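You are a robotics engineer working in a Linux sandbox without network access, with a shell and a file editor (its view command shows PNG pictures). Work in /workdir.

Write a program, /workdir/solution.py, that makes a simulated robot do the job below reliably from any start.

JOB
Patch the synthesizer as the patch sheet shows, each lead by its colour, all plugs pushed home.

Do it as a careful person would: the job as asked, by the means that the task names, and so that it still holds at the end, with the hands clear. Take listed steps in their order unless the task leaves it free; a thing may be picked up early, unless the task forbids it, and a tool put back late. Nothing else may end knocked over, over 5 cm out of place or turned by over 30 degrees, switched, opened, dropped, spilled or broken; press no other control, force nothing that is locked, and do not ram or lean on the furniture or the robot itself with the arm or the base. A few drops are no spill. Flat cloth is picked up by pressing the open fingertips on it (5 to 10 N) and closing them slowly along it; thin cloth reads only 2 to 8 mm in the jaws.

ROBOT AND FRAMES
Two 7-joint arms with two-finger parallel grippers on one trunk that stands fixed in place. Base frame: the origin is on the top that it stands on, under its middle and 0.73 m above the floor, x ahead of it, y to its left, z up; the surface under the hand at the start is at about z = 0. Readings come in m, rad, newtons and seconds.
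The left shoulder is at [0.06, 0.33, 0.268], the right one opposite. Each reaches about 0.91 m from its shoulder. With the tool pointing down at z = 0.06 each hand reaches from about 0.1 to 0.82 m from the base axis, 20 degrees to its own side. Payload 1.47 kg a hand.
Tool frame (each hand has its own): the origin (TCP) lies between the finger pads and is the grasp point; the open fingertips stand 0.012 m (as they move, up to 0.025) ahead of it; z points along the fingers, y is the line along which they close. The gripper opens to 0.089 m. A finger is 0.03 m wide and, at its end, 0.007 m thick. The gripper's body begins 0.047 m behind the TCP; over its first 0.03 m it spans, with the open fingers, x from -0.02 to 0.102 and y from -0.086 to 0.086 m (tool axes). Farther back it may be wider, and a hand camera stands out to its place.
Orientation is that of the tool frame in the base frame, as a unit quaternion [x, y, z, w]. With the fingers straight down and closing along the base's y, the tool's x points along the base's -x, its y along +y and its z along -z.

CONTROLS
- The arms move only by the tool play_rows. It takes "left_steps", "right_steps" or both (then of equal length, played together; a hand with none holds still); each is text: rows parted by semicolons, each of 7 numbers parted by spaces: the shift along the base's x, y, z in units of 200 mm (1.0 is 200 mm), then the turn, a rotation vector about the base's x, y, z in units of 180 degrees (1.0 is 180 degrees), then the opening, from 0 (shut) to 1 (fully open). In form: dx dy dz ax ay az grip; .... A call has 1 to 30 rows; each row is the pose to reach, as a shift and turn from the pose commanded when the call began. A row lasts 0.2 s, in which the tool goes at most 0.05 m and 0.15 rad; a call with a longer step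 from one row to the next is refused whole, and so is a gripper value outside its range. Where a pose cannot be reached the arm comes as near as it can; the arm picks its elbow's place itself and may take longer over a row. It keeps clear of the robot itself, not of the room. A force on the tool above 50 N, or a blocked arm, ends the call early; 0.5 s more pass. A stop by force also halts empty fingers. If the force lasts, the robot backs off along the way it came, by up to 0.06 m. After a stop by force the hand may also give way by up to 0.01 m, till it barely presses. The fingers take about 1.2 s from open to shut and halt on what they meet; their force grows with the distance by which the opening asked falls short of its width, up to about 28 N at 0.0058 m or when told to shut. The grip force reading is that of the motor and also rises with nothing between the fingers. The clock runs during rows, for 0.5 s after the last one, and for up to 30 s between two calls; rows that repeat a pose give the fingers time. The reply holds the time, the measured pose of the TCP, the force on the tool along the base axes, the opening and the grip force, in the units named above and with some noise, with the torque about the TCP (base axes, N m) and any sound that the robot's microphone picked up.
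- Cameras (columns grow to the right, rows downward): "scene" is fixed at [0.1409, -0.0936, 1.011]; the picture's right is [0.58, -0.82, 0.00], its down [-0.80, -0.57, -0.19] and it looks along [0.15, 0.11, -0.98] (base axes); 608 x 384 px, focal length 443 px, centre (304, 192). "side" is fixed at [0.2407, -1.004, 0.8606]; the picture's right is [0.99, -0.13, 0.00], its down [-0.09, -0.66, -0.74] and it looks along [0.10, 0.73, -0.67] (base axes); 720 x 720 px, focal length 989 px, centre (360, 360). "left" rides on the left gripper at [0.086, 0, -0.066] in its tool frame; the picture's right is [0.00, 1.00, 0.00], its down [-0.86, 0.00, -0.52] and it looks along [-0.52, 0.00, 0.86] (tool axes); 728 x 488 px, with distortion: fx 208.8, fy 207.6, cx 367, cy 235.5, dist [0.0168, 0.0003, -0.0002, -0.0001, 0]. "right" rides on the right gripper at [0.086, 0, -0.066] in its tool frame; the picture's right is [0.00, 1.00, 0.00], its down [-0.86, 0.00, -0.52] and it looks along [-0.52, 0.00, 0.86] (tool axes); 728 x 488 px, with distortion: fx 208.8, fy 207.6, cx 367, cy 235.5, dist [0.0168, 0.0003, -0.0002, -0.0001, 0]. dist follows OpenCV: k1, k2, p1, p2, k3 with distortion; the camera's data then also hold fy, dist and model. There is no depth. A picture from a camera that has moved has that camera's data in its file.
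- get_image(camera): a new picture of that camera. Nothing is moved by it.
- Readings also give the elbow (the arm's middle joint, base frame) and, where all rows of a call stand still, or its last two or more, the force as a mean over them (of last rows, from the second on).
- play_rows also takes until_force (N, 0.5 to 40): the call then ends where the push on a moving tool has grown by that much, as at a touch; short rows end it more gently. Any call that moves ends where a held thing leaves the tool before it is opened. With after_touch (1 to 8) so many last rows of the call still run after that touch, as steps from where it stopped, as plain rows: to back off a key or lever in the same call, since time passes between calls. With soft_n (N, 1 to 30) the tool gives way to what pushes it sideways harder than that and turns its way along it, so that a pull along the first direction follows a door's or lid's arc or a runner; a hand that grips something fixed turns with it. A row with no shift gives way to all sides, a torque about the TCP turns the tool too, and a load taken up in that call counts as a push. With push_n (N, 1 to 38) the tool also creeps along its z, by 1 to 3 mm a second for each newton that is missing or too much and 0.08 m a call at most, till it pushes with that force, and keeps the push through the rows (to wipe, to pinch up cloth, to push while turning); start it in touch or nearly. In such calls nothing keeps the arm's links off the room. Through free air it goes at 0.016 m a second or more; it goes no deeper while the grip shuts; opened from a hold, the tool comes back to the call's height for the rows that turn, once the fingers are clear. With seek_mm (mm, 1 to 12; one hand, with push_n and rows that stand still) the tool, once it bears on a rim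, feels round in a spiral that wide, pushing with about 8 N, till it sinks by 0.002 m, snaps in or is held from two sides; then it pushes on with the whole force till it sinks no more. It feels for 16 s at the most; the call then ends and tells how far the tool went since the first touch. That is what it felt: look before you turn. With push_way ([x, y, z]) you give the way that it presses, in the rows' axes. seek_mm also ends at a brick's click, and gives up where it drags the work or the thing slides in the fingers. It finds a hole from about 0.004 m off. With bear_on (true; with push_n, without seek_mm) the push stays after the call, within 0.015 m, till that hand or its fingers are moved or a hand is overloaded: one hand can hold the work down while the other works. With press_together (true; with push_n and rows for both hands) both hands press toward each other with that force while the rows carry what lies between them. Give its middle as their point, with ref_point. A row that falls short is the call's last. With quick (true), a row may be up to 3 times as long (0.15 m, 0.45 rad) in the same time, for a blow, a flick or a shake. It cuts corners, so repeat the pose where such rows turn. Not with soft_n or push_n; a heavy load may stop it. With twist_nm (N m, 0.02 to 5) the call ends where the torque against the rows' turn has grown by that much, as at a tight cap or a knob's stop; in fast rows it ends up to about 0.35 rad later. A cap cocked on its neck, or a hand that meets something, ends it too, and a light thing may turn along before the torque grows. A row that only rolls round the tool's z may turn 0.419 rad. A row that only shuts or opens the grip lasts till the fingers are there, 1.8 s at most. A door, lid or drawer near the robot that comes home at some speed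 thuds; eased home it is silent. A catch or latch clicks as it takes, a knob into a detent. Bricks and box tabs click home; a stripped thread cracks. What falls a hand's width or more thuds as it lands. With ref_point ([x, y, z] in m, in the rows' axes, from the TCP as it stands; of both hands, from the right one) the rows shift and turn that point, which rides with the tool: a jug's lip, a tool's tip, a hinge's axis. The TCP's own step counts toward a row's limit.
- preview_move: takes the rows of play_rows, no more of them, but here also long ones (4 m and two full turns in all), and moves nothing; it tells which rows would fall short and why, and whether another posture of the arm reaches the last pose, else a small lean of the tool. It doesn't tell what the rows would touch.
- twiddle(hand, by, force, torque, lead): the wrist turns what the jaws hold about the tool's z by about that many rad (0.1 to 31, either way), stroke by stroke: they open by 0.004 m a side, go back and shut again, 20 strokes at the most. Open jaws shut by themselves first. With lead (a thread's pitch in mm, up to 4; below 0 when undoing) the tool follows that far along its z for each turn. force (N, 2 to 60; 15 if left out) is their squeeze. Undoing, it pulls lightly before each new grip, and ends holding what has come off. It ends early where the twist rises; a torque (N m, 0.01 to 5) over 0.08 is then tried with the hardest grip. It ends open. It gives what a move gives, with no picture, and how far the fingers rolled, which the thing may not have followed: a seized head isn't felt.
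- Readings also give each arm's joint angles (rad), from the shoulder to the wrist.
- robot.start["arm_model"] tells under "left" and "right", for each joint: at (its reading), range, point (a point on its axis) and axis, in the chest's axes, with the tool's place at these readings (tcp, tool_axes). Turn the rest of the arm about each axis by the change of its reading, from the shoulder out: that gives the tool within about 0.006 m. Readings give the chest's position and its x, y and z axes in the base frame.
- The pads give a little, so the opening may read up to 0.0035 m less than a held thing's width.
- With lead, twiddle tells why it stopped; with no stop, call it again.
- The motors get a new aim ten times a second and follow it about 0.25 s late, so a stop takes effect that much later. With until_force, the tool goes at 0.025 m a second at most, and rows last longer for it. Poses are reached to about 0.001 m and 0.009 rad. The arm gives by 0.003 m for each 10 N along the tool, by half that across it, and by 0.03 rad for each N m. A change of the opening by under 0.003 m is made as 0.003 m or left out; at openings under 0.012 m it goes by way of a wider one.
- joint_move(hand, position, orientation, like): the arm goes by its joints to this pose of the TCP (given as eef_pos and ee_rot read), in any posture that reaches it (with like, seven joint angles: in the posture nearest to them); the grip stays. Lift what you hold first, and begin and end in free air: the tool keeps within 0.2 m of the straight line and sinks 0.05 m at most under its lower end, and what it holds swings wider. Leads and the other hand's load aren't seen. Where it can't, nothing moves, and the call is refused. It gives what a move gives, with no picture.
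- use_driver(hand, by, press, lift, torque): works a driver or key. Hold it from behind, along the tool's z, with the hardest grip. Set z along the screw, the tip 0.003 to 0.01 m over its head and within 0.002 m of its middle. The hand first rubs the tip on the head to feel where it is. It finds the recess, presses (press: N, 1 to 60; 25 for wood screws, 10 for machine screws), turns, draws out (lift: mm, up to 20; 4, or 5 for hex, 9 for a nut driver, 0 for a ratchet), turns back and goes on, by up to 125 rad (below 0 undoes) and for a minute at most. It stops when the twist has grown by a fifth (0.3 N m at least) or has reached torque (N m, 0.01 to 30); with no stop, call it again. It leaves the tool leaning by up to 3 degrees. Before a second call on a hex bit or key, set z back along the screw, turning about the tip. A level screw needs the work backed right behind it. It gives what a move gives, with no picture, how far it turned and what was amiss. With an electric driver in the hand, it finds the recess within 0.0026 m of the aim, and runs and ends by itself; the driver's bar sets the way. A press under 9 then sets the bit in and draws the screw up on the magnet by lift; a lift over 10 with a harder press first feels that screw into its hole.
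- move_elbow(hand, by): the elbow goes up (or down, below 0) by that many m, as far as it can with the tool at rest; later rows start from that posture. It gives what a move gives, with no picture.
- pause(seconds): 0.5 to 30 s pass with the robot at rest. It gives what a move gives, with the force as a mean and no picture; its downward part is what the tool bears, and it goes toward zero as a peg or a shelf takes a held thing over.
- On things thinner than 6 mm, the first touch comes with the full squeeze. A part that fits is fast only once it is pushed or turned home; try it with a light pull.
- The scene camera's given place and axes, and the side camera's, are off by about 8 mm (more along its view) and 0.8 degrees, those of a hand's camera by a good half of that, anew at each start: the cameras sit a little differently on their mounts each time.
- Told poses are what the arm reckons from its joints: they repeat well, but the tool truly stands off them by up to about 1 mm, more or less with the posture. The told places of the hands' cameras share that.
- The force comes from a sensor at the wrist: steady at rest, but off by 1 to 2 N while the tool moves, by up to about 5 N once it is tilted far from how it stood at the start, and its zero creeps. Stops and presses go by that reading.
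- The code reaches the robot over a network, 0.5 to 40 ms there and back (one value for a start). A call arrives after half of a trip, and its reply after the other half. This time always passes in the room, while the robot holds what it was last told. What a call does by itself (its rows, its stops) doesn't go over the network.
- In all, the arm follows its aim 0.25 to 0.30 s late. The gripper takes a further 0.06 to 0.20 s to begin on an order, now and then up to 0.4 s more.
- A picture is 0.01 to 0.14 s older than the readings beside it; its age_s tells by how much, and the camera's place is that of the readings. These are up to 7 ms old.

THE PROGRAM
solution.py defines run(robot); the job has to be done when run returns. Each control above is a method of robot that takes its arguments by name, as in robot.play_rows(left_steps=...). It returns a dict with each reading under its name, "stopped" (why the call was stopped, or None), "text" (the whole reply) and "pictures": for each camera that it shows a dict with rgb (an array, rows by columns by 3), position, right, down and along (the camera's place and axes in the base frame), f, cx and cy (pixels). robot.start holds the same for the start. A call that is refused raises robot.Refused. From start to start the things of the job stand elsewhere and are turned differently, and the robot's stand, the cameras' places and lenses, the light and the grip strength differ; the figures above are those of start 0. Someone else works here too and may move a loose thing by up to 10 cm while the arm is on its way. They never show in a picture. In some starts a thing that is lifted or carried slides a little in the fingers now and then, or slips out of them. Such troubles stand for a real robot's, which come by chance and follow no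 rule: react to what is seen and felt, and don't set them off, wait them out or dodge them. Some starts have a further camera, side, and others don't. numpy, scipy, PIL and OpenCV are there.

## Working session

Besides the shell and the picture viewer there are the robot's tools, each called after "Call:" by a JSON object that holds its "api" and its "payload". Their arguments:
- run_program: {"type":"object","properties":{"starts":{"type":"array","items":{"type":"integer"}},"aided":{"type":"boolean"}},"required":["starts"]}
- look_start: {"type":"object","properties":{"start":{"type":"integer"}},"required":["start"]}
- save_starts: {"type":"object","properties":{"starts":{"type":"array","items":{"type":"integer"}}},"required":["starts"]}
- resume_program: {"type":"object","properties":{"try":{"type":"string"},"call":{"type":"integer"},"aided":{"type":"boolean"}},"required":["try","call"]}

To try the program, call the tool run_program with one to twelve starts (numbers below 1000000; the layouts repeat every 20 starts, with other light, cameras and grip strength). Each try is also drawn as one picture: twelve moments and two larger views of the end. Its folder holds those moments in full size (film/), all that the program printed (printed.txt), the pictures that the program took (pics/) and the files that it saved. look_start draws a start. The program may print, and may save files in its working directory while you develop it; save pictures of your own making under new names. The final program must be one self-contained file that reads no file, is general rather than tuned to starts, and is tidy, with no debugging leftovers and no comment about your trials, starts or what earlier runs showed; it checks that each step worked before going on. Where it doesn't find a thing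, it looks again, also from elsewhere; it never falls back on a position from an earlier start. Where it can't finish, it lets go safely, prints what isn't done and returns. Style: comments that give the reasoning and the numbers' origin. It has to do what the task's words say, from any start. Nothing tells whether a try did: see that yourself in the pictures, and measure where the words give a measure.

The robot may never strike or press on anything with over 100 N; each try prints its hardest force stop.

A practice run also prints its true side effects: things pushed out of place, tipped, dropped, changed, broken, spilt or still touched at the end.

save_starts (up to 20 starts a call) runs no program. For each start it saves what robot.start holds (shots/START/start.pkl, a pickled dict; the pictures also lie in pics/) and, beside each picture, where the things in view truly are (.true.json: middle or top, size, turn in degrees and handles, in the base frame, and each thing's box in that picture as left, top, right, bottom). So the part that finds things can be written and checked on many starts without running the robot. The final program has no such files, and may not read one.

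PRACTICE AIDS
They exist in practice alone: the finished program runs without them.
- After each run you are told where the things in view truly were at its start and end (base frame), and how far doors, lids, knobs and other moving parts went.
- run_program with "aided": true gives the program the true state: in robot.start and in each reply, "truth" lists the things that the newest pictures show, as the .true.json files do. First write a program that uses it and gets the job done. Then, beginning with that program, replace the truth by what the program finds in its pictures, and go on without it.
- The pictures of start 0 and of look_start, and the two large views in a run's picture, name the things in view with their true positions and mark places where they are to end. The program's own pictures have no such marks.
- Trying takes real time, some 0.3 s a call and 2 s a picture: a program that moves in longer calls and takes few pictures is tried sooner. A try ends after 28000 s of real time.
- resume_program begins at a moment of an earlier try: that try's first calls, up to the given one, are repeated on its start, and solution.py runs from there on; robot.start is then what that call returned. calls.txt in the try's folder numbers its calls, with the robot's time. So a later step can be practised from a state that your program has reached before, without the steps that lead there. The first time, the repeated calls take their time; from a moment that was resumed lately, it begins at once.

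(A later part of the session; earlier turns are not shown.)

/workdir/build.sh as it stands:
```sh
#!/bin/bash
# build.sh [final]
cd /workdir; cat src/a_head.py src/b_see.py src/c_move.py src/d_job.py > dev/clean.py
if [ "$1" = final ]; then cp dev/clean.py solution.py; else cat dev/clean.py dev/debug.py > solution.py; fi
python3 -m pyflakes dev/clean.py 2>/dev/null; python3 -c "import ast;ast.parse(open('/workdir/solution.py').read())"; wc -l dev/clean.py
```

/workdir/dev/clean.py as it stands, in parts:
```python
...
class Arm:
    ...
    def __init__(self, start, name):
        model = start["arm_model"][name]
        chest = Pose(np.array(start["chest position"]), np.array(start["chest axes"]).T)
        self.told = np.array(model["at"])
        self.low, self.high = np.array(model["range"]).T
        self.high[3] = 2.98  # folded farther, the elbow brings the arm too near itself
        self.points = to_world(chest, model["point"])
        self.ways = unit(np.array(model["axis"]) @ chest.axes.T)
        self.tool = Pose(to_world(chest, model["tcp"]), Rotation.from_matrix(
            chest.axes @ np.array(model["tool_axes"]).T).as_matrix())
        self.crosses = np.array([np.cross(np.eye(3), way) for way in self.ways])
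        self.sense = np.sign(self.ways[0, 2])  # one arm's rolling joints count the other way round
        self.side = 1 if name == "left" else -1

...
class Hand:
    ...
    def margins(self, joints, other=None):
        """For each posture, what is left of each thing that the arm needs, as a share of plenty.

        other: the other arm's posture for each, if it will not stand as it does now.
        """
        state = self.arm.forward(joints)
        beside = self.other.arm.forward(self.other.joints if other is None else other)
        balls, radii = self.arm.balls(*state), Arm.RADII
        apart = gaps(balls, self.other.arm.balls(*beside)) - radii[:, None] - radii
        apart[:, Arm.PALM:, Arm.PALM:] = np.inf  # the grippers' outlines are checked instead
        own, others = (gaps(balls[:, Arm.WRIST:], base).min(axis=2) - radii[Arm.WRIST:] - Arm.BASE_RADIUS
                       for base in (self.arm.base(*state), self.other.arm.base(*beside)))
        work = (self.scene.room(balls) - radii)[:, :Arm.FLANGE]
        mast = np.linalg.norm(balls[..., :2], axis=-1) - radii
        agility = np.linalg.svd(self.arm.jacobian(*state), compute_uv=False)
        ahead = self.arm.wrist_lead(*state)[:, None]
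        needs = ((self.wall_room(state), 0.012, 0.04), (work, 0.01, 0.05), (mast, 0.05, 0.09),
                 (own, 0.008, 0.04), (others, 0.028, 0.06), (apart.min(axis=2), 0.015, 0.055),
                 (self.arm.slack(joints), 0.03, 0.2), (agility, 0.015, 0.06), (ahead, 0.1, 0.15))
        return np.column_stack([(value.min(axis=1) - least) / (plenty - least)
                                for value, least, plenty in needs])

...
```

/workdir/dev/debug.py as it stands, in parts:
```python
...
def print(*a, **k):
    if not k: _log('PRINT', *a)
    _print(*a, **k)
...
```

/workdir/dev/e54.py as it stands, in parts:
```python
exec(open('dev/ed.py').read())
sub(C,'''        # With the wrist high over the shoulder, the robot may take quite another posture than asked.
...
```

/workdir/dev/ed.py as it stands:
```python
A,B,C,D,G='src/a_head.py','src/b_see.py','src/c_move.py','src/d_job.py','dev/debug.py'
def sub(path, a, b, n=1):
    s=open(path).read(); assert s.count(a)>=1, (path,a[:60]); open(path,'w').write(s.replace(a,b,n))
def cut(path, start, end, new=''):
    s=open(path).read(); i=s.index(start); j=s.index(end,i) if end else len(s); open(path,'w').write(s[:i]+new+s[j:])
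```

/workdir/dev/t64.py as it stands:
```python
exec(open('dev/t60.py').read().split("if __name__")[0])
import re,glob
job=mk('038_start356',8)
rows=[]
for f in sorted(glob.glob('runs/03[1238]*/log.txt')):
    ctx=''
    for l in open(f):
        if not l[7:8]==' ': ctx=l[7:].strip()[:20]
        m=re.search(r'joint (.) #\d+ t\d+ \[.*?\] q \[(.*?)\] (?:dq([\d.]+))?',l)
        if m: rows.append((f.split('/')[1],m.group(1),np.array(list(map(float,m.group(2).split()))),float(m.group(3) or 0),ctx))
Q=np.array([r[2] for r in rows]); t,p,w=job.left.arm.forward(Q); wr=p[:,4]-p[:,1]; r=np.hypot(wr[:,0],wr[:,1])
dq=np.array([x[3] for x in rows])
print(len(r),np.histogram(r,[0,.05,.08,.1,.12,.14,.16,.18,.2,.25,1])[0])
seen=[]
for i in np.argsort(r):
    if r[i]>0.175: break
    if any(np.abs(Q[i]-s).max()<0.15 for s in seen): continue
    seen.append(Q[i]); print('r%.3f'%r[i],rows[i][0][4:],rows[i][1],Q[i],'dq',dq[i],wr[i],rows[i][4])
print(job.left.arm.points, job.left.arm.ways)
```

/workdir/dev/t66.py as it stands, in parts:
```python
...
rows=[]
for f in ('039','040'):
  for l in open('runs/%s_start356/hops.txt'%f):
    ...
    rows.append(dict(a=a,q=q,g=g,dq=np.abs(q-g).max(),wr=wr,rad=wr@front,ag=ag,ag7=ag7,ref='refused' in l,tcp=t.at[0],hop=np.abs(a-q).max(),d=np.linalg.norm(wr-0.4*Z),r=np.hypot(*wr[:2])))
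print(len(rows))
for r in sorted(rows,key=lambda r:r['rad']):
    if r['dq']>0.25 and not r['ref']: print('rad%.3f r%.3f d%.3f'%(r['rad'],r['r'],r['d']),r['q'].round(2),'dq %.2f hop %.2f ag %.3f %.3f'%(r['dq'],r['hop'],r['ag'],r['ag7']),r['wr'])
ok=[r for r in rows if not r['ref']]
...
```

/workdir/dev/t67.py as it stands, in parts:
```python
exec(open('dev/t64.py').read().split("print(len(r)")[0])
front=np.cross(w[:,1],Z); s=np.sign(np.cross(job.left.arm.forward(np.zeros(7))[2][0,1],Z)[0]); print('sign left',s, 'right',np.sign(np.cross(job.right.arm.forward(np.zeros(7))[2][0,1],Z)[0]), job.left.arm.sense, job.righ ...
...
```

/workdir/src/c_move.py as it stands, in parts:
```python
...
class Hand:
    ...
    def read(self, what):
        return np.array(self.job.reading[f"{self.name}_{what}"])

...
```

Call:
{"api": "resume_program", "payload": {"try": "038_start356", "call": 1}}

```text
start 356: the program ran to its end; ended at 1136 s after 681 calls; force stops 0; side effects: none; picture: runs/041_start356/film.png
truly, at the start (base frame, m): yellow synthesizer lead middle [0.414, -0.238, 0.013]; yellow synthesizer plug middle [0.274, -0.216, 0.017], turned -90.0 degrees; yellow synthesizer plug middle [0.274, -0.26, 0.017], turned -90.0 degrees; green synthesizer lead middle [0.414, 0.287, 0.013]; green synthesizer plug middle [0.273, 0.309, 0.017], turned -90.0 degrees; green synthesizer plug middle [0.273, 0.265, 0.017], turned -90.0 degrees; red synthesizer lead middle [0.414, -0.333, 0.013]; red synthesizer plug middle [0.274, -0.311, 0.017], turned -90.0 degrees; red synthesizer plug middle [0.274, -0.355, 0.017], turned -90.0 degrees; blue synthesizer lead middle [0.414, 0.192, 0.013]; blue synthesizer plug middle [0.273, 0.214, 0.017],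 turned -90.0 degrees; blue synthesizer plug middle [0.273, 0.17, 0.017], turned -90.0 degrees; desktop synthesizer middle [0.37, -0.023, 0.045], turned -90.0 degrees; synthesizer kit board middle [0.37, -0.023, 0.005], turned -90.0 degrees; patch sheet middle [0.645, -0.023, 0.133], turned -90.0 degrees
truly, at the end (base frame, m): yellow synthesizer lead middle [0.414, -0.238, 0.013]; yellow synthesizer plug middle [0.274, -0.216, 0.017], turned -90.0 degrees; yellow synthesizer plug middle [0.274, -0.26, 0.017], turned -90.0 degrees; green synthesizer lead middle [0.414, 0.287, 0.013]; green synthesizer plug middle [0.273, 0.309, 0.017], turned -90.0 degrees; green synthesizer plug middle [0.273, 0.265, 0.017], turned -90.0 degrees; red synthesizer lead middle [0.414, -0.333, 0.013]; red synthesizer plug middle [0.274, -0.311, 0.017], turned -90.0 degrees; red synthesizer plug middle [0.274, -0.355, 0.017], turned -90.0 degrees; blue synthesizer lead middle [0.414, 0.192, 0.013]; blue synthesizer plug middle [0.273, 0.214, 0.017], turned -90.0 degrees; blue synthesizer plug middle [0.273, 0.17, 0.017], turned -90.0 degrees
rand like [ 0.78 -0.97 -0.31  2.39  0.26  0.13  0.01] got [-0.14 -0.53 -0.15  1.97 -1.72 -0.92  2.24] 
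rand like [ 0.12 -0.93  0.16  2.45 -1.05 -0.83  2.87] got [-1.06  0.94  2.94  2.42  1.07 -0.93  0.11] 
rand like [ 1.96 -0.98 -0.45  2.63  0.5   2.4  -2.08] got [ 1.98 -1.06 -0.1   2.94  0.93  1.69 -2.15] the robot refused a move: it found no way there; nothing moved
rand like [ 2.12 -0.41 -0.94  2.67  1.24  2.37 -2.48] got [ 2.15 -0.97 -0.51  2.74  0.83  2.18 -2.56] the robot refused a move: it found no way there; nothing moved
rand like [-0.81 -0.65  0.76  2.38  0.28  2.93 -0.41] got [-0.7  -0.65  0.82  2.13 -0.13  2.59 -0.93] the robot refused a move: it found no way there; nothing moved
rand like [-2.2  -0.82  0.81  2.48 -0.01  3.06 -0.85] got [-1.31 -0.43  0.81  2.17 -0.52  2.44 -0.6 ] the robot refused a move: it found no way there; nothing moved
rand like [ 0.59 -0.99  0.27  2.54  1.09  0.48 -0.66] got [ 0.03 -0.7   0.23  2.23 -1.8  -0.94  2.08] 
rand like [-0.61 -0.98  0.03  2.47 -0.28 -0.03 -2.05] got [-0.24 -0.98 -0.21  2.35 -1.29  0.2  -1.28] 
rand like [ 1.78 -0.17 -1.1   2.76  2.61  2.76 -0.1 ] got [ 1.52 -0.48 -0.93  2.52  1.78  2.3   0.55] the robot refused a move: it found no way there; nothing moved
```

```bash
cd /workdir && cat > dev/t68.py <<'P'
exec(open('dev/t66.py').read().replace("('039','040')","('039','040','041')").split("print(len(rows))")[0])
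ok=[r for r in rows if not r['ref'] and r['rad']>0.1]
for r in ok:
    if r['dq']>0.25: print('rad%.3f'%r['rad'],r['a'],r['q'].round(2),'dq %.2f hop %.2f ag %.3f %.3f'%(r['dq'],r['hop'],r['ag'],r['ag7']),r['wr'],r['tcp'])
b=np.array([r['dq']>0.25 for r in ok])
for name,v,e in (('q6',[r['q'][5] for r in ok],[-2,-.5,0,.2,.4,.6,.8,1,1.5,4]),('q2',[r['q'][1] for r in ok],[-2,-1.1,-1,-.9,-.8,-.7,1]),('rad',[r['rad'] for r in ok],[.1,.11,.12,.13,.14,.15,1]),('tcpz',[r['tcp'][2] for r in ok],[0,.3,.4,.5,.6,.7,1])):
    v=np.array(v); print(name,e,np.histogram(v,e)[0],np.histogram(v[b],e)[0])
exec(open('dev/t64.py').read().split("print(len(r)")[0])
e=[-2,-.5,0,.2,.4,.6,.8,1,1.5,4]; print('real q6',np.histogram(Q[:,5],e)[0], 'with q2<-0.8',np.histogram(Q[Q[:,1]<-0.8,5],e)[0])
P
python3 dev/t68.py
```

```text
rad0.106 [-0.01 -0.45  0.01  1.95 -0.    0.69  0.01] [ 0.78 -0.97 -0.31  2.39  0.26  0.13  0.01] dq 2.23 hop 0.79 ag 0.039 0.115 [0.149 0.    0.324] [ 0.429 -0.214  0.66 ]
rad0.132 [-0.07 -0.85  0.28  2.21 -1.51 -0.78  2.3 ] [ 0.12 -0.93  0.16  2.45 -1.05 -0.83  2.87] dq 2.78 hop 0.57 ag 0.042 0.069 [0.125 0.068 0.309] [ 0.241 -0.028  0.671]
rad0.119 [ 0.12 -0.57 -0.01  2.25  0.52  0.95 -0.54] [ 0.59 -0.99  0.27  2.54  1.09  0.48 -0.66] dq 2.89 hop 0.57 ag 0.056 0.091 [0.052 0.135 0.28 ] [0.276 0.002 0.519]
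rad0.121 [-0.18 -0.83  0.08  2.15 -0.09  0.5  -1.65] [-0.61 -0.98  0.03  2.47 -0.28 -0.03 -2.05] dq 1.01 hop 0.53 ag 0.031 0.104 [ 0.105 -0.061  0.312] [ 0.376 -0.503  0.678]
q6 [-2, -0.5, 0, 0.2, 0.4, 0.6, 0.8, 1, 1.5, 4] [ 17  27  45  76  83  96  92 213 153] [1 1 1 0 1 0 0 0 0]
q2 [-2, -1.1, -1, -0.9, -0.8, -0.7, 1] [ 11  62 102 111 125 391] [0 0 4 0 0 0]
rad [0.1, 0.11, 0.12, 0.13, 0.14, 0.15, 1] [108 124 116 117 120 217] [1 1 1 1 0 0]
tcpz [0, 0.3, 0.4, 0.5, 0.6, 0.7, 1] [ 75 163 173 125  83 159] [0 0 0 1 3 0]
real q6 [   1    3    1   16  192 3189 2774 8060 4502] with q2<-0.8 [  0   0   0   0  22  57 167 718 779]
```

```bash
cd /workdir && cat > dev/e55.py <<'P'
exec(open('dev/ed.py').read())
sub(C,'''        self.high[3] = 2.98  # folded farther, the elbow brings the arm too near itself
''','''        self.high[3] = 2.98  # folded farther, the elbow brings the arm too near itself
        self.low[5] = 0.12   # nearly straight, the wrist may be flipped over by joint_move
''',1)
sub(C,'''(ahead, 0.1, 0.15))''','''(ahead, 0.1, 0.16))''',1)
P
python3 dev/e55.py; ./build.sh; awk 'length>110' dev/clean.py
```

```text
2186 dev/clean.py
```

Call:
{"api": "run_program", "payload": {"starts": [460,462,463,465,467,469,470,471,472,475,476,478]}}

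```text
start 460: the program ran to its end; ended at 1406 s after 692 calls; force stops 0; side effects: none; picture: runs/042_start460/film.png
truly, at the start (base frame, m): yellow synthesizer lead middle [0.414, -0.238, 0.013]; yellow synthesizer plug middle [0.274, -0.216, 0.017], turned -90.0 degrees; yellow synthesizer plug middle [0.274, -0.26, 0.017], turned -90.0 degrees; green synthesizer lead middle [0.414, 0.287, 0.013]; green synthesizer plug middle [0.273, 0.309, 0.017], turned -90.0 degrees; green synthesizer plug middle [0.273, 0.265, 0.017], turned -90.0 degrees; red synthesizer lead middle [0.414, -0.333, 0.013]; red synthesizer plug middle [0.274, -0.311, 0.017], turned -90.0 degrees; red synthesizer plug middle [0.274, -0.355, 0.017], turned -90.0 degrees; blue synthesizer lead middle [0.414, 0.192, 0.013]; blue synthesizer plug middle [0.273, 0.214, 0.017], turned -90.0 degrees; blue synthesizer plug middle [0.273, 0.17, 0.017], turned -90.0 degrees; desktop synthesizer middle [0.37, -0.023, 0.045], turned -90.0 degrees; synthesizer kit board middle [0.37, -0.023, 0.005], turned -90.0 degrees; patch sheet middle [0.65, -0.045, 0.133], turned -91.0 degrees
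truly, at the end (base frame, m): yellow synthesizer lead middle [0.392, -0.063, 0.133]; yellow synthesizer plug middle [0.365, 0.052, 0.076], turned 122.0 degrees; yellow synthesizer plug middle [0.31, -0.148, 0.076], turned -122.0 degrees; green synthesizer lead middle [0.404, -0.099, 0.119]; green synthesizer plug middle [0.365, -0.148, 0.076], turned -134.0 degrees; green synthesizer plug middle [0.31, -0.048, 0.076], turned -37.0 degrees; red synthesizer lead middle [0.397, 0.04, 0.111]; red synthesizer plug middle [0.365, -0.048, 0.076], turned -89.0 degrees; red synthesizer plug middle [0.31, 0.102, 0.076], turned 19.0 degrees; blue synthesizer lead middle [0.396, 0.058, 0.11]; blue synthesizer plug middle [0.31, 0.002, 0.076], turned -93.0 degrees; blue synthesizer plug middle [0.365, 0.103, 0.076], turned -6.0 degrees
The left hand is held back on its way up.
All four leads are patched.

start 462: the program ran to its end; ended at 1778 s after 861 calls; force stops 0; side effects: none; picture: runs/042_start462/film.png
truly, at the start (base frame, m): yellow synthesizer lead middle [0.414, -0.296, 0.013]; yellow synthesizer plug middle [0.273, -0.274, 0.017], turned -90.0 degrees; yellow synthesizer plug middle [0.274, -0.318, 0.017], turned -90.0 degrees; green synthesizer lead middle [0.41, 0.229, 0.013]; green synthesizer plug middle [0.269, 0.251, 0.017], turned -90.0 degrees; green synthesizer plug middle [0.27, 0.207, 0.017], turned -90.0 degrees; red synthesizer lead middle [0.415, -0.39, 0.013]; red synthesizer plug middle [0.274, -0.369, 0.017], turned -90.0 degrees; red synthesizer plug middle [0.274, -0.413, 0.017], turned -90.0 degrees; blue synthesizer lead middle [0.411, 0.135, 0.013]; blue synthesizer plug middle [0.27, 0.156, 0.017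], turned -90.0 degrees; blue synthesizer plug middle [0.27, 0.112, 0.017], turned -90.0 degrees; patch sheet middle [0.649, -0.054, 0.133], turned -90.0 degrees; desktop synthesizer middle [0.368, -0.081, 0.045], turned -90.0 degrees; synthesizer kit board middle [0.368, -0.081, 0.005], turned -90.0 degrees
truly, at the end (base frame, m): yellow synthesizer lead middle [0.387, -0.111, 0.152]; yellow synthesizer plug middle [0.363, -0.005, 0.076], turned -128.0 degrees; yellow synthesizer plug middle [0.309, -0.206, 0.076], turned -152.0 degrees; green synthesizer lead middle [0.344, -0.141, 0.211]; green synthesizer plug middle [0.364, -0.205, 0.076], turned 50.0 degrees; green synthesizer plug middle [0.308, -0.106, 0.076], turned -112.0 degrees; red synthesizer lead middle [0.372, -0.013, 0.113]; red synthesizer plug middle [0.363, -0.105, 0.076], turned 106.0 degrees; red synthesizer plug middle [0.307, 0.044, 0.076], turned -32.0 degrees; blue synthesizer lead middle [0.39, -0.048, 0.11]; blue synthesizer plug middle [0.362, 0.044, 0.076], turned -159.0 degrees; blue synthesizer plug middle [0.308, -0.056, 0.076], turned -134.0 degrees
Trouble: the left arm finds no way for the plug.
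The right hand is held back on its way up.
The right hand is held back on its way up.
The right hand is held back on its way up.
All four leads are patched.

start 463: the program ran to its end; ended at 1825 s after 920 calls; force stops 0; side effects: none; picture: runs/042_start463/film.png
truly, at the start (base frame, m): yellow synthesizer lead middle [0.415, -0.181, 0.013]; yellow synthesizer plug middle [0.274, -0.159, 0.017], turned -90.0 degrees; yellow synthesizer plug middle [0.274, -0.203, 0.017], turned -90.0 degrees; green synthesizer lead middle [0.415, 0.344, 0.013]; green synthesizer plug middle [0.274, 0.366, 0.017], turned -90.0 degrees; green synthesizer plug middle [0.274, 0.322, 0.017], turned -90.0 degrees; red synthesizer lead middle [0.415, -0.276, 0.013]; red synthesizer plug middle [0.274, -0.254, 0.017], turned -90.0 degrees; red synthesizer plug middle [0.274, -0.298, 0.017], turned -90.0 degrees; blue synthesizer lead middle [0.415, 0.249, 0.013]; blue synthesizer plug middle [0.274, 0.271, 0.017], turned -90.0 degrees; blue synthesizer plug middle [0.274, 0.227, 0.017], turned -90.0 degrees; desktop synthesizer middle [0.37, 0.034, 0.045], turned -90.0 degrees; synthesizer kit board middle [0.37, 0.034, 0.005], turned -90.0 degrees; patch sheet middle [0.645, 0.027, 0.133], turned -90.0 degrees
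truly, at the end (base frame, m): yellow synthesizer lead middle [0.39, 0.015, 0.126]; yellow synthesizer plug middle [0.366, 0.109, 0.076], turned -125.0 degrees; yellow synthesizer plug middle [0.311, -0.091, 0.076], turned -112.0 degrees; green synthesizer lead middle [0.404, -0.03, 0.119]; green synthesizer plug middle [0.366, -0.091, 0.076], turned -132.0 degrees; green synthesizer plug middle [0.311, 0.009, 0.076], turned -37.0 degrees; red synthesizer lead middle [0.393, 0.107, 0.111]; red synthesizer plug middle [0.366, 0.009, 0.076], turned -77.0 degrees; red synthesizer plug middle [0.311, 0.159, 0.076], turned 3.0 degrees; blue synthesizer lead middle [0.402, 0.093, 0.116]; blue synthesizer plug middle [0.311, 0.059, 0.076], turned -71.0 degrees; blue synthesizer plug middle [0.366, 0.159, 0.076], turned 18.0 degrees
Trouble: the plug slipped out of the grip.
The blue plug did not find its jack.
Trouble: something is in the other hand's way.
A cord has tugged at the hand.
A cord has tugged at the hand.
A cord has tugged at the hand.
Laying the blue plug down: the cord is caught.
All four leads are patched.

start 465: the program ran to its end; ended at 1499 s after 758 calls; force stops 0; side effects: none; picture: runs/042_start465/film.png
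truly, at the start (base frame, m): yellow synthesizer lead middle [0.364, -0.188, 0.013]; yellow synthesizer plug middle [0.224, -0.166, 0.017], turned -90.0 degrees; yellow synthesizer plug middle [0.224, -0.21, 0.017], turned -90.0 degrees; green synthesizer lead middle [0.364, 0.337, 0.013]; green synthesizer plug middle [0.223, 0.359, 0.017], turned -90.0 degrees; green synthesizer plug middle [0.223, 0.315, 0.017], turned -90.0 degrees; red synthesizer lead middle [0.364, -0.283, 0.013]; red synthesizer plug middle [0.224, -0.261, 0.017], turned -90.0 degrees; red synthesizer plug middle [0.224, -0.305, 0.017], turned -90.0 degrees; blue synthesizer lead middle [0.364, 0.242, 0.013]; blue synthesizer plug middle [0.223, 0.264, 0.017], turned -90.0 degrees; blue synthesizer plug middle [0.223, 0.22, 0.017], turned -90.0 degrees; desktop synthesizer middle [0.319, 0.027, 0.045], turned -90.0 degrees; patch sheet middle [0.593, 0.039, 0.133], turned -90.0 degrees; synthesizer kit board middle [0.319, 0.027, 0.005], turned -90.0 degrees
truly, at the end (base frame, m): yellow synthesizer lead middle [0.247, 0.031, 0.169]; yellow synthesizer plug middle [0.315, 0.102, 0.076], turned -106.0 degrees; yellow synthesizer plug middle [0.26, -0.098, 0.076], turned -151.0 degrees; green synthesizer lead middle [0.352, -0.035, 0.138]; green synthesizer plug middle [0.315, -0.098, 0.076], turned -173.0 degrees; green synthesizer plug middle [0.26, 0.002, 0.076], turned -27.0 degrees; red synthesizer lead middle [0.344, 0.103, 0.121]; red synthesizer plug middle [0.315, 0.002, 0.076], turned -81.0 degrees; red synthesizer plug middle [0.26, 0.152, 0.076], turned 11.0 degrees; blue synthesizer lead middle [0.242, 0.137, 0.182]; blue synthesizer plug middle [0.315, 0.152, 0.076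], turned 85.0 degrees; blue synthesizer plug middle [0.259, 0.052, 0.076], turned 141.0 degrees
The left hand is held back on its way up.
All four leads are patched.

start 467: the program ran to its end; ended at 1426 s after 710 calls; force stops 0; side effects: none; picture: runs/042_start467/film.png
truly, at the start (base frame, m): yellow synthesizer lead middle [0.408, -0.218, 0.013]; yellow synthesizer plug middle [0.266, -0.203, 0.017], turned -87.0 degrees; yellow synthesizer plug middle [0.269, -0.247, 0.017], turned -87.0 degrees; green synthesizer lead middle [0.382, 0.306, 0.013]; green synthesizer plug middle [0.241, 0.321, 0.017], turned -87.0 degrees; green synthesizer plug middle [0.243, 0.278, 0.017], turned -87.0 degrees; red synthesizer lead middle [0.413, -0.313, 0.013]; red synthesizer plug middle [0.271, -0.298, 0.017], turned -87.0 degrees; red synthesizer plug middle [0.273, -0.342, 0.017], turned -87.0 degrees; blue synthesizer lead middle [0.387, 0.212, 0.013]; blue synthesizer plug middle [0.245, 0.227, 0.017], turned -87.0 degrees; blue synthesizer plug middle [0.248, 0.183, 0.017], turned -87.0 degrees; desktop synthesizer middle [0.353, -0.005, 0.045], turned -87.0 degrees; synthesizer kit board middle [0.353, -0.005, 0.005], turned -87.0 degrees; patch sheet middle [0.645, -0.012, 0.133], turned -90.0 degrees
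truly, at the end (base frame, m): yellow synthesizer lead middle [0.381, -0.033, 0.146]; yellow synthesizer plug middle [0.345, 0.069, 0.076], turned -136.0 degrees; yellow synthesizer plug middle [0.3, -0.133, 0.076], turned -120.0 degrees; green synthesizer lead middle [0.371, -0.068, 0.151]; green synthesizer plug middle [0.354, -0.13, 0.076], turned -156.0 degrees; green synthesizer plug middle [0.294, -0.033, 0.076], turned -47.0 degrees; red synthesizer lead middle [0.367, 0.061, 0.116]; red synthesizer plug middle [0.349, -0.031, 0.076], turned -81.0 degrees; red synthesizer plug middle [0.287, 0.116, 0.076], turned 18.0 degrees; blue synthesizer lead middle [0.377, 0.073, 0.105]; blue synthesizer plug middle [0.292, 0.016, 0.076], turned -92.0 degrees; blue synthesizer plug middle [0.342, 0.119, 0.076], turned -11.0 degrees
All four leads are patched.

start 469: the program ran to its end; ended at 1558 s after 779 calls; force stops 0; side effects: none; picture: runs/042_start469/film.png
truly, at the start (base frame, m): yellow synthesizer lead middle [0.363, -0.208, 0.013]; yellow synthesizer plug middle [0.222, -0.189, 0.017], turned -89.0 degrees; yellow synthesizer plug middle [0.223, -0.233, 0.017], turned -89.0 degrees; green synthesizer lead middle [0.353, 0.317, 0.013]; green synthesizer plug middle [0.212, 0.336, 0.017], turned -89.0 degrees; green synthesizer plug middle [0.213, 0.292, 0.017], turned -89.0 degrees; red synthesizer lead middle [0.365, -0.303, 0.013]; red synthesizer plug middle [0.224, -0.284, 0.017], turned -89.0 degrees; red synthesizer plug middle [0.225, -0.328, 0.017], turned -89.0 degrees; blue synthesizer lead middle [0.354, 0.222, 0.013]; blue synthesizer plug middle [0.214, 0.241, 0.017], turned -89.0 degrees; blue synthesizer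 plug middle [0.215, 0.197, 0.017], turned -89.0 degrees; desktop synthesizer middle [0.314, 0.006, 0.045], turned -89.0 degrees; synthesizer kit board middle [0.314, 0.006, 0.005], turned -89.0 degrees; patch sheet middle [0.595, 0.027, 0.133], turned -90.0 degrees
truly, at the end (base frame, m): yellow synthesizer lead middle [0.338, -0.033, 0.138]; yellow synthesizer plug middle [0.308, 0.081, 0.076], turned 121.0 degrees; yellow synthesizer plug middle [0.257, -0.12, 0.076], turned -132.0 degrees; green synthesizer lead middle [0.349, -0.062, 0.12]; green synthesizer plug middle [0.312, -0.119, 0.076], turned -154.0 degrees; green synthesizer plug middle [0.255, -0.02, 0.076], turned -29.0 degrees; red synthesizer lead middle [0.335, 0.088, 0.127]; red synthesizer plug middle [0.31, -0.019, 0.076], turned -87.0 degrees; red synthesizer plug middle [0.252, 0.13, 0.076], turned 24.0 degrees; blue synthesizer lead middle [0.343, 0.051, 0.135]; blue synthesizer plug middle [0.307, 0.131, 0.076], turned 75.0 degrees; blue synthesizer plug middle [0.254, 0.03, 0.076], turned -24.0 degrees
The left hand is held back on its way up.
All four leads are patched.

start 470: the program ran to its end; ended at 1677 s after 827 calls; force stops 0; side effects: none; picture: runs/042_start470/film.png
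truly, at the start (base frame, m): yellow synthesizer lead middle [0.364, -0.238, 0.013]; yellow synthesizer plug middle [0.224, -0.216, 0.017], turned -90.0 degrees; yellow synthesizer plug middle [0.224, -0.26, 0.017], turned -90.0 degrees; green synthesizer lead middle [0.364, 0.287, 0.013]; green synthesizer plug middle [0.223, 0.309, 0.017], turned -90.0 degrees; green synthesizer plug middle [0.223, 0.265, 0.017], turned -90.0 degrees; red synthesizer lead middle [0.364, -0.333, 0.013]; red synthesizer plug middle [0.224, -0.311, 0.017], turned -90.0 degrees; red synthesizer plug middle [0.224, -0.355, 0.017], turned -90.0 degrees; blue synthesizer lead middle [0.364, 0.192, 0.013]; blue synthesizer plug middle [0.223, 0.214, 0.017], turned -90.0 degrees; blue synthesizer plug middle [0.223, 0.17, 0.017], turned -90.0 degrees; desktop synthesizer middle [0.32, -0.023, 0.045], turned -90.0 degrees; synthesizer kit board middle [0.32, -0.023, 0.005], turned -90.0 degrees; patch sheet middle [0.595, -0.023, 0.133], turned -90.0 degrees
truly, at the end (base frame, m): yellow synthesizer lead middle [0.241, -0.03, 0.175]; yellow synthesizer plug middle [0.315, 0.052, 0.076], turned -106.0 degrees; yellow synthesizer plug middle [0.26, -0.148, 0.076], turned -133.0 degrees; green synthesizer lead middle [0.355, -0.089, 0.126]; green synthesizer plug middle [0.315, -0.148, 0.076], turned -142.0 degrees; green synthesizer plug middle [0.26, -0.048, 0.076], turned -25.0 degrees; red synthesizer lead middle [0.341, 0.051, 0.161]; red synthesizer plug middle [0.315, -0.048, 0.076], turned -83.0 degrees; red synthesizer plug middle [0.26, 0.102, 0.076], turned 26.0 degrees; blue synthesizer lead middle [0.29, 0.099, 0.149]; blue synthesizer plug middle [0.315, 0.102, 0.076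], turned 107.0 degrees; blue synthesizer plug middle [0.26, 0.002, 0.076], turned 130.0 degrees
The right hand is held back on its way up.
An arm has touched something.
Trouble: the left arm was stopped: stopped in row 13 (left hand): the arm was blocked (forearm on something outside); the commanded pose is now the measured one.
All four leads are patched.

start 471: the program ran to its end; ended at 1394 s after 711 calls; force stops 1, the hardest at 50 N; side effects: none; picture: runs/042_start471/film.png
truly, at the start (base frame, m): yellow synthesizer lead middle [0.414, -0.188, 0.013]; yellow synthesizer plug middle [0.274, -0.166, 0.017], turned -90.0 degrees; yellow synthesizer plug middle [0.274, -0.21, 0.017], turned -90.0 degrees; green synthesizer lead middle [0.414, 0.337, 0.013]; green synthesizer plug middle [0.273, 0.359, 0.017], turned -90.0 degrees; green synthesizer plug middle [0.273, 0.315, 0.017], turned -90.0 degrees; red synthesizer lead middle [0.414, -0.283, 0.013]; red synthesizer plug middle [0.274, -0.261, 0.017], turned -90.0 degrees; red synthesizer plug middle [0.274, -0.305, 0.017], turned -90.0 degrees; blue synthesizer lead middle [0.414, 0.242, 0.013]; blue synthesizer plug middle [0.273, 0.264, 0.017], turned -90.0 degrees; blue synthesizer plug middle [0.273, 0.22, 0.017], turned -90.0 degrees; desktop synthesizer middle [0.369, 0.027, 0.045], turned -90.0 degrees; synthesizer kit board middle [0.369, 0.027, 0.005], turned -90.0 degrees; patch sheet middle [0.645, 0.027, 0.133], turned -90.0 degrees
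truly, at the end (base frame, m): yellow synthesizer lead middle [0.393, -0.002, 0.159]; yellow synthesizer plug middle [0.365, 0.102, 0.076], turned -122.0 degrees; yellow synthesizer plug middle [0.31, -0.098, 0.076], turned -119.0 degrees; green synthesizer lead middle [0.401, -0.031, 0.131]; green synthesizer plug middle [0.365, -0.098, 0.076], turned -179.0 degrees; green synthesizer plug middle [0.31, 0.002, 0.076], turned -40.0 degrees; red synthesizer lead middle [0.328, 0.049, 0.13]; red synthesizer plug middle [0.365, 0.002, 0.076], turned -82.0 degrees; red synthesizer plug middle [0.31, 0.152, 0.076], turned 152.0 degrees; blue synthesizer lead middle [0.39, 0.061, 0.147]; blue synthesizer plug middle [0.31, 0.052, 0.076], turned -77.0 degrees; blue synthesizer plug middle [0.365, 0.152, 0.076], turned -17.0 degrees
All four leads are patched.

start 472: the program ran to its end; ended at 1671 s after 841 calls; force stops 1, the hardest at 50 N; side effects: none; picture: runs/042_start472/film.png
truly, at the start (base frame, m): yellow synthesizer lead middle [0.414, -0.138, 0.013]; yellow synthesizer plug middle [0.274, -0.116, 0.017], turned -90.0 degrees; yellow synthesizer plug middle [0.274, -0.16, 0.017], turned -90.0 degrees; green synthesizer lead middle [0.414, 0.387, 0.013]; green synthesizer plug middle [0.273, 0.409, 0.017], turned -90.0 degrees; green synthesizer plug middle [0.273, 0.365, 0.017], turned -90.0 degrees; red synthesizer lead middle [0.414, -0.233, 0.013]; red synthesizer plug middle [0.274, -0.211, 0.017], turned -90.0 degrees; red synthesizer plug middle [0.274, -0.255, 0.017], turned -90.0 degrees; blue synthesizer lead middle [0.414, 0.292, 0.013]; blue synthesizer plug middle [0.273, 0.314, 0.017], turned -90.0 degrees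; blue synthesizer plug middle [0.273, 0.27, 0.017], turned -90.0 degrees; desktop synthesizer middle [0.369, 0.077, 0.045], turned -90.0 degrees; synthesizer kit board middle [0.369, 0.077, 0.005], turned -90.0 degrees; patch sheet middle [0.645, 0.077, 0.133], turned -90.0 degrees
truly, at the end (base frame, m): yellow synthesizer lead middle [0.386, 0.06, 0.117]; yellow synthesizer plug middle [0.365, 0.153, 0.076], turned -109.0 degrees; yellow synthesizer plug middle [0.31, -0.047, 0.076], turned -99.0 degrees; green synthesizer lead middle [0.359, -0.048, 0.112]; green synthesizer plug middle [0.365, -0.047, 0.076], turned 147.0 degrees; green synthesizer plug middle [0.31, 0.053, 0.076], turned 155.0 degrees; red synthesizer lead middle [0.313, 0.173, 0.116]; red synthesizer plug middle [0.365, 0.053, 0.076], turned -84.0 degrees; red synthesizer plug middle [0.31, 0.202, 0.076], turned 148.0 degrees; blue synthesizer lead middle [0.401, 0.136, 0.111]; blue synthesizer plug middle [0.31, 0.103, 0.076], turned -82.0 degrees; blue synthesizer plug middle [0.365, 0.203, 0.076], turned 45.0 degrees
A cord has tugged at the hand.
A cord has tugged at the hand.
All four leads are patched.

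start 475: the program ran to its end; ended at 1565 s after 774 calls; force stops 0; side effects: none; picture: runs/042_start475/film.png
truly, at the start (base frame, m): yellow synthesizer lead middle [0.414, -0.138, 0.013]; yellow synthesizer plug middle [0.274, -0.116, 0.017], turned -90.0 degrees; yellow synthesizer plug middle [0.274, -0.16, 0.017], turned -90.0 degrees; green synthesizer lead middle [0.414, 0.387, 0.013]; green synthesizer plug middle [0.273, 0.409, 0.017], turned -90.0 degrees; green synthesizer plug middle [0.273, 0.365, 0.017], turned -90.0 degrees; red synthesizer lead middle [0.414, -0.233, 0.013]; red synthesizer plug middle [0.274, -0.211, 0.017], turned -90.0 degrees; red synthesizer plug middle [0.274, -0.255, 0.017], turned -90.0 degrees; blue synthesizer lead middle [0.414, 0.292, 0.013]; blue synthesizer plug middle [0.273, 0.314, 0.017], turned -90.0 degrees; blue synthesizer plug middle [0.273, 0.27, 0.017], turned -90.0 degrees; desktop synthesizer middle [0.369, 0.077, 0.045], turned -90.0 degrees; synthesizer kit board middle [0.369, 0.077, 0.005], turned -90.0 degrees; patch sheet middle [0.645, 0.077, 0.133], turned -90.0 degrees
truly, at the end (base frame, m): yellow synthesizer lead middle [0.392, 0.044, 0.148]; yellow synthesizer plug middle [0.365, 0.152, 0.076], turned -132.0 degrees; yellow synthesizer plug middle [0.31, -0.048, 0.076], turned -112.0 degrees; green synthesizer lead middle [0.34, 0.01, 0.211]; green synthesizer plug middle [0.365, -0.048, 0.076], turned 71.0 degrees; green synthesizer plug middle [0.31, 0.052, 0.076], turned 171.0 degrees; red synthesizer lead middle [0.397, 0.145, 0.121]; red synthesizer plug middle [0.365, 0.052, 0.076], turned -74.0 degrees; red synthesizer plug middle [0.31,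 0.202, 0.076], turned 10.0 degrees; blue synthesizer lead middle [0.403, 0.124, 0.13]; blue synthesizer plug middle [0.31, 0.102, 0.076], turned -70.0 degrees; blue synthesizer plug middle [0.365, 0.202, 0.076], turned 40.0 degrees
Trouble: something lies under the fingers.
All four leads are patched.

start 476: the program ran to its end; ended at 1518 s after 784 calls; force stops 0; side effects: none; picture: runs/042_start476/film.png
truly, at the start (base frame, m): yellow synthesizer lead middle [0.414, -0.238, 0.013]; yellow synthesizer plug middle [0.274, -0.216, 0.017], turned -90.0 degrees; yellow synthesizer plug middle [0.274, -0.26, 0.017], turned -90.0 degrees; green synthesizer lead middle [0.414, 0.287, 0.013]; green synthesizer plug middle [0.273, 0.309, 0.017], turned -90.0 degrees; green synthesizer plug middle [0.273, 0.265, 0.017], turned -90.0 degrees; red synthesizer lead middle [0.414, -0.333, 0.013]; red synthesizer plug middle [0.274, -0.311, 0.017], turned -90.0 degrees; red synthesizer plug middle [0.274, -0.355, 0.017], turned -90.0 degrees; blue synthesizer lead middle [0.414, 0.192, 0.013]; blue synthesizer plug middle [0.273, 0.214, 0.017], turned -90.0 degrees; blue synthesizer plug middle [0.273, 0.17, 0.017], turned -90.0 degrees; desktop synthesizer middle [0.37, -0.023, 0.045], turned -90.0 degrees; synthesizer kit board middle [0.37, -0.023, 0.005], turned -90.0 degrees; patch sheet middle [0.645, -0.023, 0.133], turned -90.0 degrees
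truly, at the end (base frame, m): yellow synthesizer lead middle [0.29, -0.028, 0.169]; yellow synthesizer plug middle [0.365, 0.052, 0.076], turned -92.0 degrees; yellow synthesizer plug middle [0.31, -0.148, 0.076], turned -122.0 degrees; green synthesizer lead middle [0.373, -0.151, 0.124]; green synthesizer plug middle [0.365, -0.148, 0.076], turned -155.0 degrees; green synthesizer plug middle [0.31, -0.048, 0.076], turned -48.0 degrees; red synthesizer lead middle [0.38, 0.057, 0.131]; red synthesizer plug middle [0.365, -0.048, 0.076], turned -96.0 degrees; red synthesizer plug middle [0.31, 0.102, 0.076], turned 19.0 degrees; blue synthesizer lead middle [0.403, 0.025, 0.151]; blue synthesizer plug middle [0.31, 0.002, 0.076], turned -87.0 degrees; blue synthesizer plug middle [0.365, 0.102, 0.076], turned -11.0 degrees
Trouble: the left hand did not close on the plug.
All four leads are patched.

start 478: the program ran to its end; ended at 1462 s after 755 calls; force stops 0; side effects: none; picture: runs/042_start478/film.png
truly, at the start (base frame, m): yellow synthesizer lead middle [0.414, -0.238, 0.013]; yellow synthesizer plug middle [0.274, -0.216, 0.017], turned -90.0 degrees; yellow synthesizer plug middle [0.274, -0.26, 0.017], turned -90.0 degrees; green synthesizer lead middle [0.414, 0.287, 0.013]; green synthesizer plug middle [0.273, 0.309, 0.017], turned -90.0 degrees; green synthesizer plug middle [0.273, 0.265, 0.017], turned -90.0 degrees; red synthesizer lead middle [0.414, -0.333, 0.013]; red synthesizer plug middle [0.274, -0.311, 0.017], turned -90.0 degrees; red synthesizer plug middle [0.274, -0.355, 0.017], turned -90.0 degrees; blue synthesizer lead middle [0.414, 0.192, 0.013]; blue synthesizer plug middle [0.273, 0.214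, 0.017], turned -90.0 degrees; blue synthesizer plug middle [0.273, 0.17, 0.017], turned -90.0 degrees; desktop synthesizer middle [0.37, -0.023, 0.045], turned -90.0 degrees; synthesizer kit board middle [0.37, -0.023, 0.005], turned -90.0 degrees; patch sheet middle [0.645, -0.023, 0.133], turned -90.0 degrees
truly, at the end (base frame, m): yellow synthesizer lead middle [0.372, -0.066, 0.166]; yellow synthesizer plug middle [0.364, 0.052, 0.076], turned 100.0 degrees; yellow synthesizer plug middle [0.31, -0.148, 0.076], turned -122.0 degrees; green synthesizer lead middle [0.394, -0.086, 0.169]; green synthesizer plug middle [0.365, -0.148, 0.076], turned -145.0 degrees; green synthesizer plug middle [0.31, -0.048, 0.076], turned -46.0 degrees; red synthesizer lead middle [0.393, 0.049, 0.127]; red synthesizer plug middle [0.365, -0.048, 0.076], turned -93.0 degrees; red synthesizer plug middle [0.31, 0.102, 0.076], turned 17.0 degrees; blue synthesizer lead middle [0.406, 0.033, 0.129]; blue synthesizer plug middle [0.31, 0.002, 0.076], turned -94.0 degrees; blue synthesizer plug middle [0.365, 0.102, 0.076], turned -7.0 degrees
All four leads are patched.
```

```bash
cd /workdir && ./sm 042_start470; grep -n -B12 -A4 "An arm has touched" runs/042_start470/log.txt | cut -c1-330; for s in 471 472; do grep -n -B7 -A5 "NOTE.*stops so far: 1.*stopped" runs/042_start$s/log.txt | head -14 | cut -c1-520; done
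```

```text
== 042_start470
0@88 red d-r OUT3 s s push_home snap 
1@209 red g-r regrip IN0 s ssnap 
2@382 green d-l IN3 s ssnap 
3@510 green g-l regrip OUT5 s x push_home snap 
4@710 blue d-r OUT0 s ssnap "The right hand is held back on its way up." 
5@857 blue g-l draw_out "An arm has touched something." the left forearm leant on something, up to 50 N t919 the arm was blocked (forearm on something outside) "Trouble: the left arm was stopped: stopped in row 13 (left hand): the arm was blocked (forearm on someth" 
6@928 blue g-r regrip IN2 s s push_home snap 
7@1131 yellow d-r IN5 s ssnap 
8@1251 yellow g-l draw_out 
9@1333 yellow g-r draw_out 
10@1426 yellow g-r regrip OUT1 s x push_home snap inspect "All four leads are patched." END 
607-[ 837]     play_ l #375 t899 [0.1784, 0.1603, 0.0379] q [ 0.44 -0.17  0.36  2.84  0.35  0.88 -2.92]  F [0.2, 0.1, 1.2] w 0.0223 3 ['head pan, tilt: [-0.155, 1.087]', 'stopped in row 13 (left hand): TOUCH']
608-[ 838]     play_ l #376 t900 [0.1785, 0.1604, 0.0389] q [ 0.44 -0.17  0.36  2.84  0.35  0.88 -2.92]  F [0.2, -0.6, 0.4] w 0.0223  ['head pan, tilt: [-0.155, 1.087]']
609-[ 839]     play_ l #377 t902 [0.1784, 0.1608, 0.0389] q [ 0.44 -0.17  0.36  2.84  0.35  0.88 -2.91]  F [0.8, 1.7, 0.3] w 0.0065  ['head pan, tilt: [-0.155, 1.087]']
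610-[ 840]     play_ l #378 t903 [0.179, 0.1629, 0.0387] q [ 0.43 -0.18  0.36  2.84  0.35  0.88 -2.92]  F [0.4, 0.3, 0.0] w 0.0065 6 ['head pan, tilt: [-0.155, 1.087]']
611-[ 840]   <- take 8.6s c[0.2051 0.1555 0.0162] ax[-0.962  0.272  0.002]
612-[ 840]      TRUTH []
613-[ 840] draw_out blue
614-[ 845]     play_ l #379 t907 [0.192, 0.2117, 0.0602] q [ 0.36 -0.34  0.25  2.9   0.25  1.   -3.02]  F [0.3, -0.4, 0.2] w 0.0065 3.5 ['head pan, tilt: [-0.155, 1.087]']
615-[ 846]     joint l #380 t908 [0.192, 0.2115, 0.0604] q [ 0.59 -0.33 -0.    2.9   0.15  0.99 -2.94] dq0.01 F [0.6, -0.5, 0.0] w 0.0065  ['head pan, tilt: [-0.155, 1.087]']
616-[ 849]     play_ l #381 t912 [0.1919, 0.2113, 0.0387] q [ 0.6  -0.24 -0.    2.91  0.17  0.89 -2.96]  F [0.1, -0.5, 0.1] w 0.0065 3 ['head pan, tilt: [-0.155, 1.087]', 'stopped in row 13 (left hand): TOUCH']
617-[ 850]     play_ l #382 t913 [0.1919, 0.2113, 0.0387] q [ 0.6  -0.24 -0.    2.91  0.17  0.89 -2.96]  F [0.1, -0.3, 0.4] w 0.0202  ['head pan, tilt: [-0.155, 1.087]']
618-[ 850]     joint l #383 t914 [0.1919, 0.2113, 0.0387] q [ 0.6  -0.24 -0.    2.91  0.17  0.89 -2.96] dq0.01 F [0.2, -0.3, 0.1] w 0.0202  ['head pan, tilt: [-0.155, 1.087]']
619:[ 852] PRINT An arm has touched something.
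620-[ 852]   NOTE t919 ['the left forearm leant on something, up to 50 N', 'head pan, tilt: [-0.155, 1.087]', 'hardest press of base, trunk or arm so far: 48 N', 'stops so far: 1', 'stopped in row 13 (left hand): the arm was blocked (forearm on something outside); the commanded pose is now the measured one']
621-[ 852]     play_ l #384 t919 [0.1916, 0.2112, 0.1274] q [ 0.52 -0.54  0.06  2.82  0.15  1.29 -2.93]  F [0.4, -0.4, -0.1] w 0.0202 3 ['the left forearm leant on something, up to 50 N', 'head pan, tilt: [-0.155, 1.087]', 'hardest press of base, trunk or arm so far: 48 N', 'stops so far: 1', 'stopped in row 13 (left hand): the 
622-[ 852]   <- draw_out TROUBLE the left arm was stopped: stopped in row 13 (left hand): the arm was blocked (forearm on something outside); the commanded pose is now the measured one []
623-[ 852]   <- plug_in TROUBLE the left arm was stopped: stopped in row 13 (left hand): the arm was blocked (forearm on something outside); the commanded pose is now the measured one 
272-[ 233]     play_ r #158 t330 [0.3096, 0.151, 0.1177] q [ 1.17  0.36 -0.08  1.91  0.04  0.87  0.55]  F [-0.5, -0.1, 0.0] w 0.0152  ['the right tool went since the first touch: [-0.0001, -0.0002, -0.0069]', 'stopped in row 5 (right hand): it sank and bears again, or is held from two sides; the commanded pose is now the measured one']
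273-[ 256]     play_ r #159 t347 [0.3092, 0.1502, 0.1161] q [ 1.14  0.35 -0.05  1.94  0.02  0.83  0.56]  F [3.9, 7.4, 4.2] w 0.0152  ['the right tool went since the first touch: [-0.0007, -0.0013, -0.0014]']
274-[ 258]     play_ r #160 t349 [0.3092, 0.1503, 0.1161] q [ 1.14  0.35 -0.05  1.94  0.02  0.83  0.56]  F [-0.2, -0.2, -0.4] w 0.026  
275-[ 258] push_home ('IN', 0)
276-[ 259]     joint r #161 t350 [0.3092, 0.1507, 0.1483] q [1.09 0.32 0.   1.87 0.   0.95 0.57] dq0.00 F [-0.4, 0.0, -0.5] w 0.026  
277-[ 260]     play_ r #162 t350 [0.3106, 0.1512, 0.1483] q [1.09 0.32 0.   1.87 0.   0.95 0.57]  F [-0.1, 0.1, -0.6] w 0.026  
278-[ 260]     play_ r #163 t352 [0.3105, 0.1509, 0.1485] q [ 1.09  0.32  0.    1.86 -0.    0.96  0.57]  F [-0.1, -0.2, -0.6] w 0.0108  
279:[ 263]   NOTE t354 ['heard: snap', 'stops so far: 1, the hardest at 50 N', 'stopped in row 9 (right hand): the force on the tool passed its limit at 50 N (the readings are from after the stop); the commanded pose is now the measured one']
280-[ 263]     play_ r #164 t354 [0.3106, 0.1517, 0.1271] q [ 1.08  0.35  0.01  1.89 -0.    0.9   0.57]  F [0.1, 0.3, 0.2] w 0.0096  ['heard: snap', 'stops so far: 1, the hardest at 50 N', 'stopped in row 9 (right hand): the force on the tool passed its limit at 50 N (the readings are from after the stop); the commanded pose is now the measured one']
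281-[ 264]     play_ r #165 t356 [0.3107, 0.1517, 0.1271] q [ 1.08  0.35  0.01  1.89 -0.    0.9   0.57]  F [-0.2, -0.4, -0.6] w 0.0256  ['stops so far: 1, the hardest at 50 N']
282-[ 264] leave red
283-[ 264]     joint r #166 t356 [0.3104, 0.151, 0.1353] q [ 1.08  0.34  0.01  1.88 -0.    0.92  0.57] dq0.02 F [-0.2, -0.4, -0.7] w 0.0256  ['stops so far: 1, the hardest at 50 N']
284-[ 264]     play_ r #167 t358 [0.3105, 0.1521, 0.1353] q [ 1.08  0.34  0.01  1.88 -0.    0.92  0.57]  F [-0.3, -0.3, -0.6] w 0.0356  ['stops so far: 1, the hardest at 50 N']
--
287-[ 300]     play_ r #169 t365 [0.3092, 0.2025, 0.1488] q [ 1.14  0.46 -0.01  1.65  0.01  1.02  0.6 ]  F [0.2, -0.2, -1.4] w 0.0255  
288-[ 301]     play_ r #170 t366 [0.3092, 0.2025, 0.1485] q [ 1.14  0.46 -0.01  1.65  0.01  1.02  0.6 ]  F [-0.3, -0.1, -0.6] w 0.0108  
289-[ 308]     play_ r #171 t371 [0.3092, 0.2015, 0.1314] q [ 1.14  0.47 -0.01  1.7   0.    0.96  0.61]  F [-1.6, -2.7, 29.4] w 0.0097  
290-[ 310]     play_ r #172 t373 [0.3096, 0.2015, 0.1309] q [ 1.14  0.47 -0.    1.7  -0.    0.96  0.61]  F [-0.6, -0.3, 0.0] w 0.0255  
291-[ 311]     joint r #173 t374 [0.3095, 0.2011, 0.1464] q [ 1.13  0.46 -0.    1.66  0.    1.02  0.61] dq0.01 F [2.0, -0.6, -5.0] w 0.0253  
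292-[ 312]     play_ r #174 t374 [0.3102, 0.2035, 0.1482] q [1.13 0.48 0.   1.64 0.   1.03 0.61]  F [2.2, -1.3, -6.0] w 0.0253  
293-[ 314]     play_ r #175 t376 [0.3088, 0.2037, 0.1495] q [1.13 0.47 0.   1.64 0.   1.04 0.61]  F [1.3, 0.0, -4.9] w 0.0099  
294:[ 317]   NOTE t378 ['stops so far: 1, the hardest at 50 N', 'stopped in row 8 (right hand): the force on the tool passed its limit at 50 N (the readings are from after the stop); the commanded pose is now the measured one']
295-[ 317]     play_ r #176 t378 [0.311, 0.2041, 0.1323] q [ 1.13  0.49  0.    1.66 -0.01  0.99  0.62]  F [-0.5, -1.7, 3.3] w 0.0099  ['stops so far: 1, the hardest at 50 N', 'stopped in row 8 (right hand): the force on the tool passed its limit at 50 N (the readings are from after the stop); the commanded pose is now the measured one']
296-[ 318]     play_ r #177 t379 [0.3114, 0.2034, 0.1303] q [ 1.13  0.49  0.    1.66 -0.01  0.99  0.62]  F [-0.3, 0.1, 0.0] w 0.026  ['stops so far: 1, the hardest at 50 N']
297-[ 318] leave red
298-[ 319]     joint r #178 t380 [0.3112, 0.2033, 0.1386] q [ 1.13  0.48  0.    1.65 -0.01  1.01  0.62] dq0.02 F [-0.4, -0.1, 0.1] w 0.026  ['stops so far: 1, the hardest at 50 N']
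299-[ 319]     play_ r #179 t381 [0.3112, 0.2033, 0.1386] q [ 1.13  0.48  0.    1.65 -0.01  1.01  0.62]  F [-0.5, -0.1, -0.1] w 0.0361  ['stops so far: 1, the hardest at 50 N']
--
```

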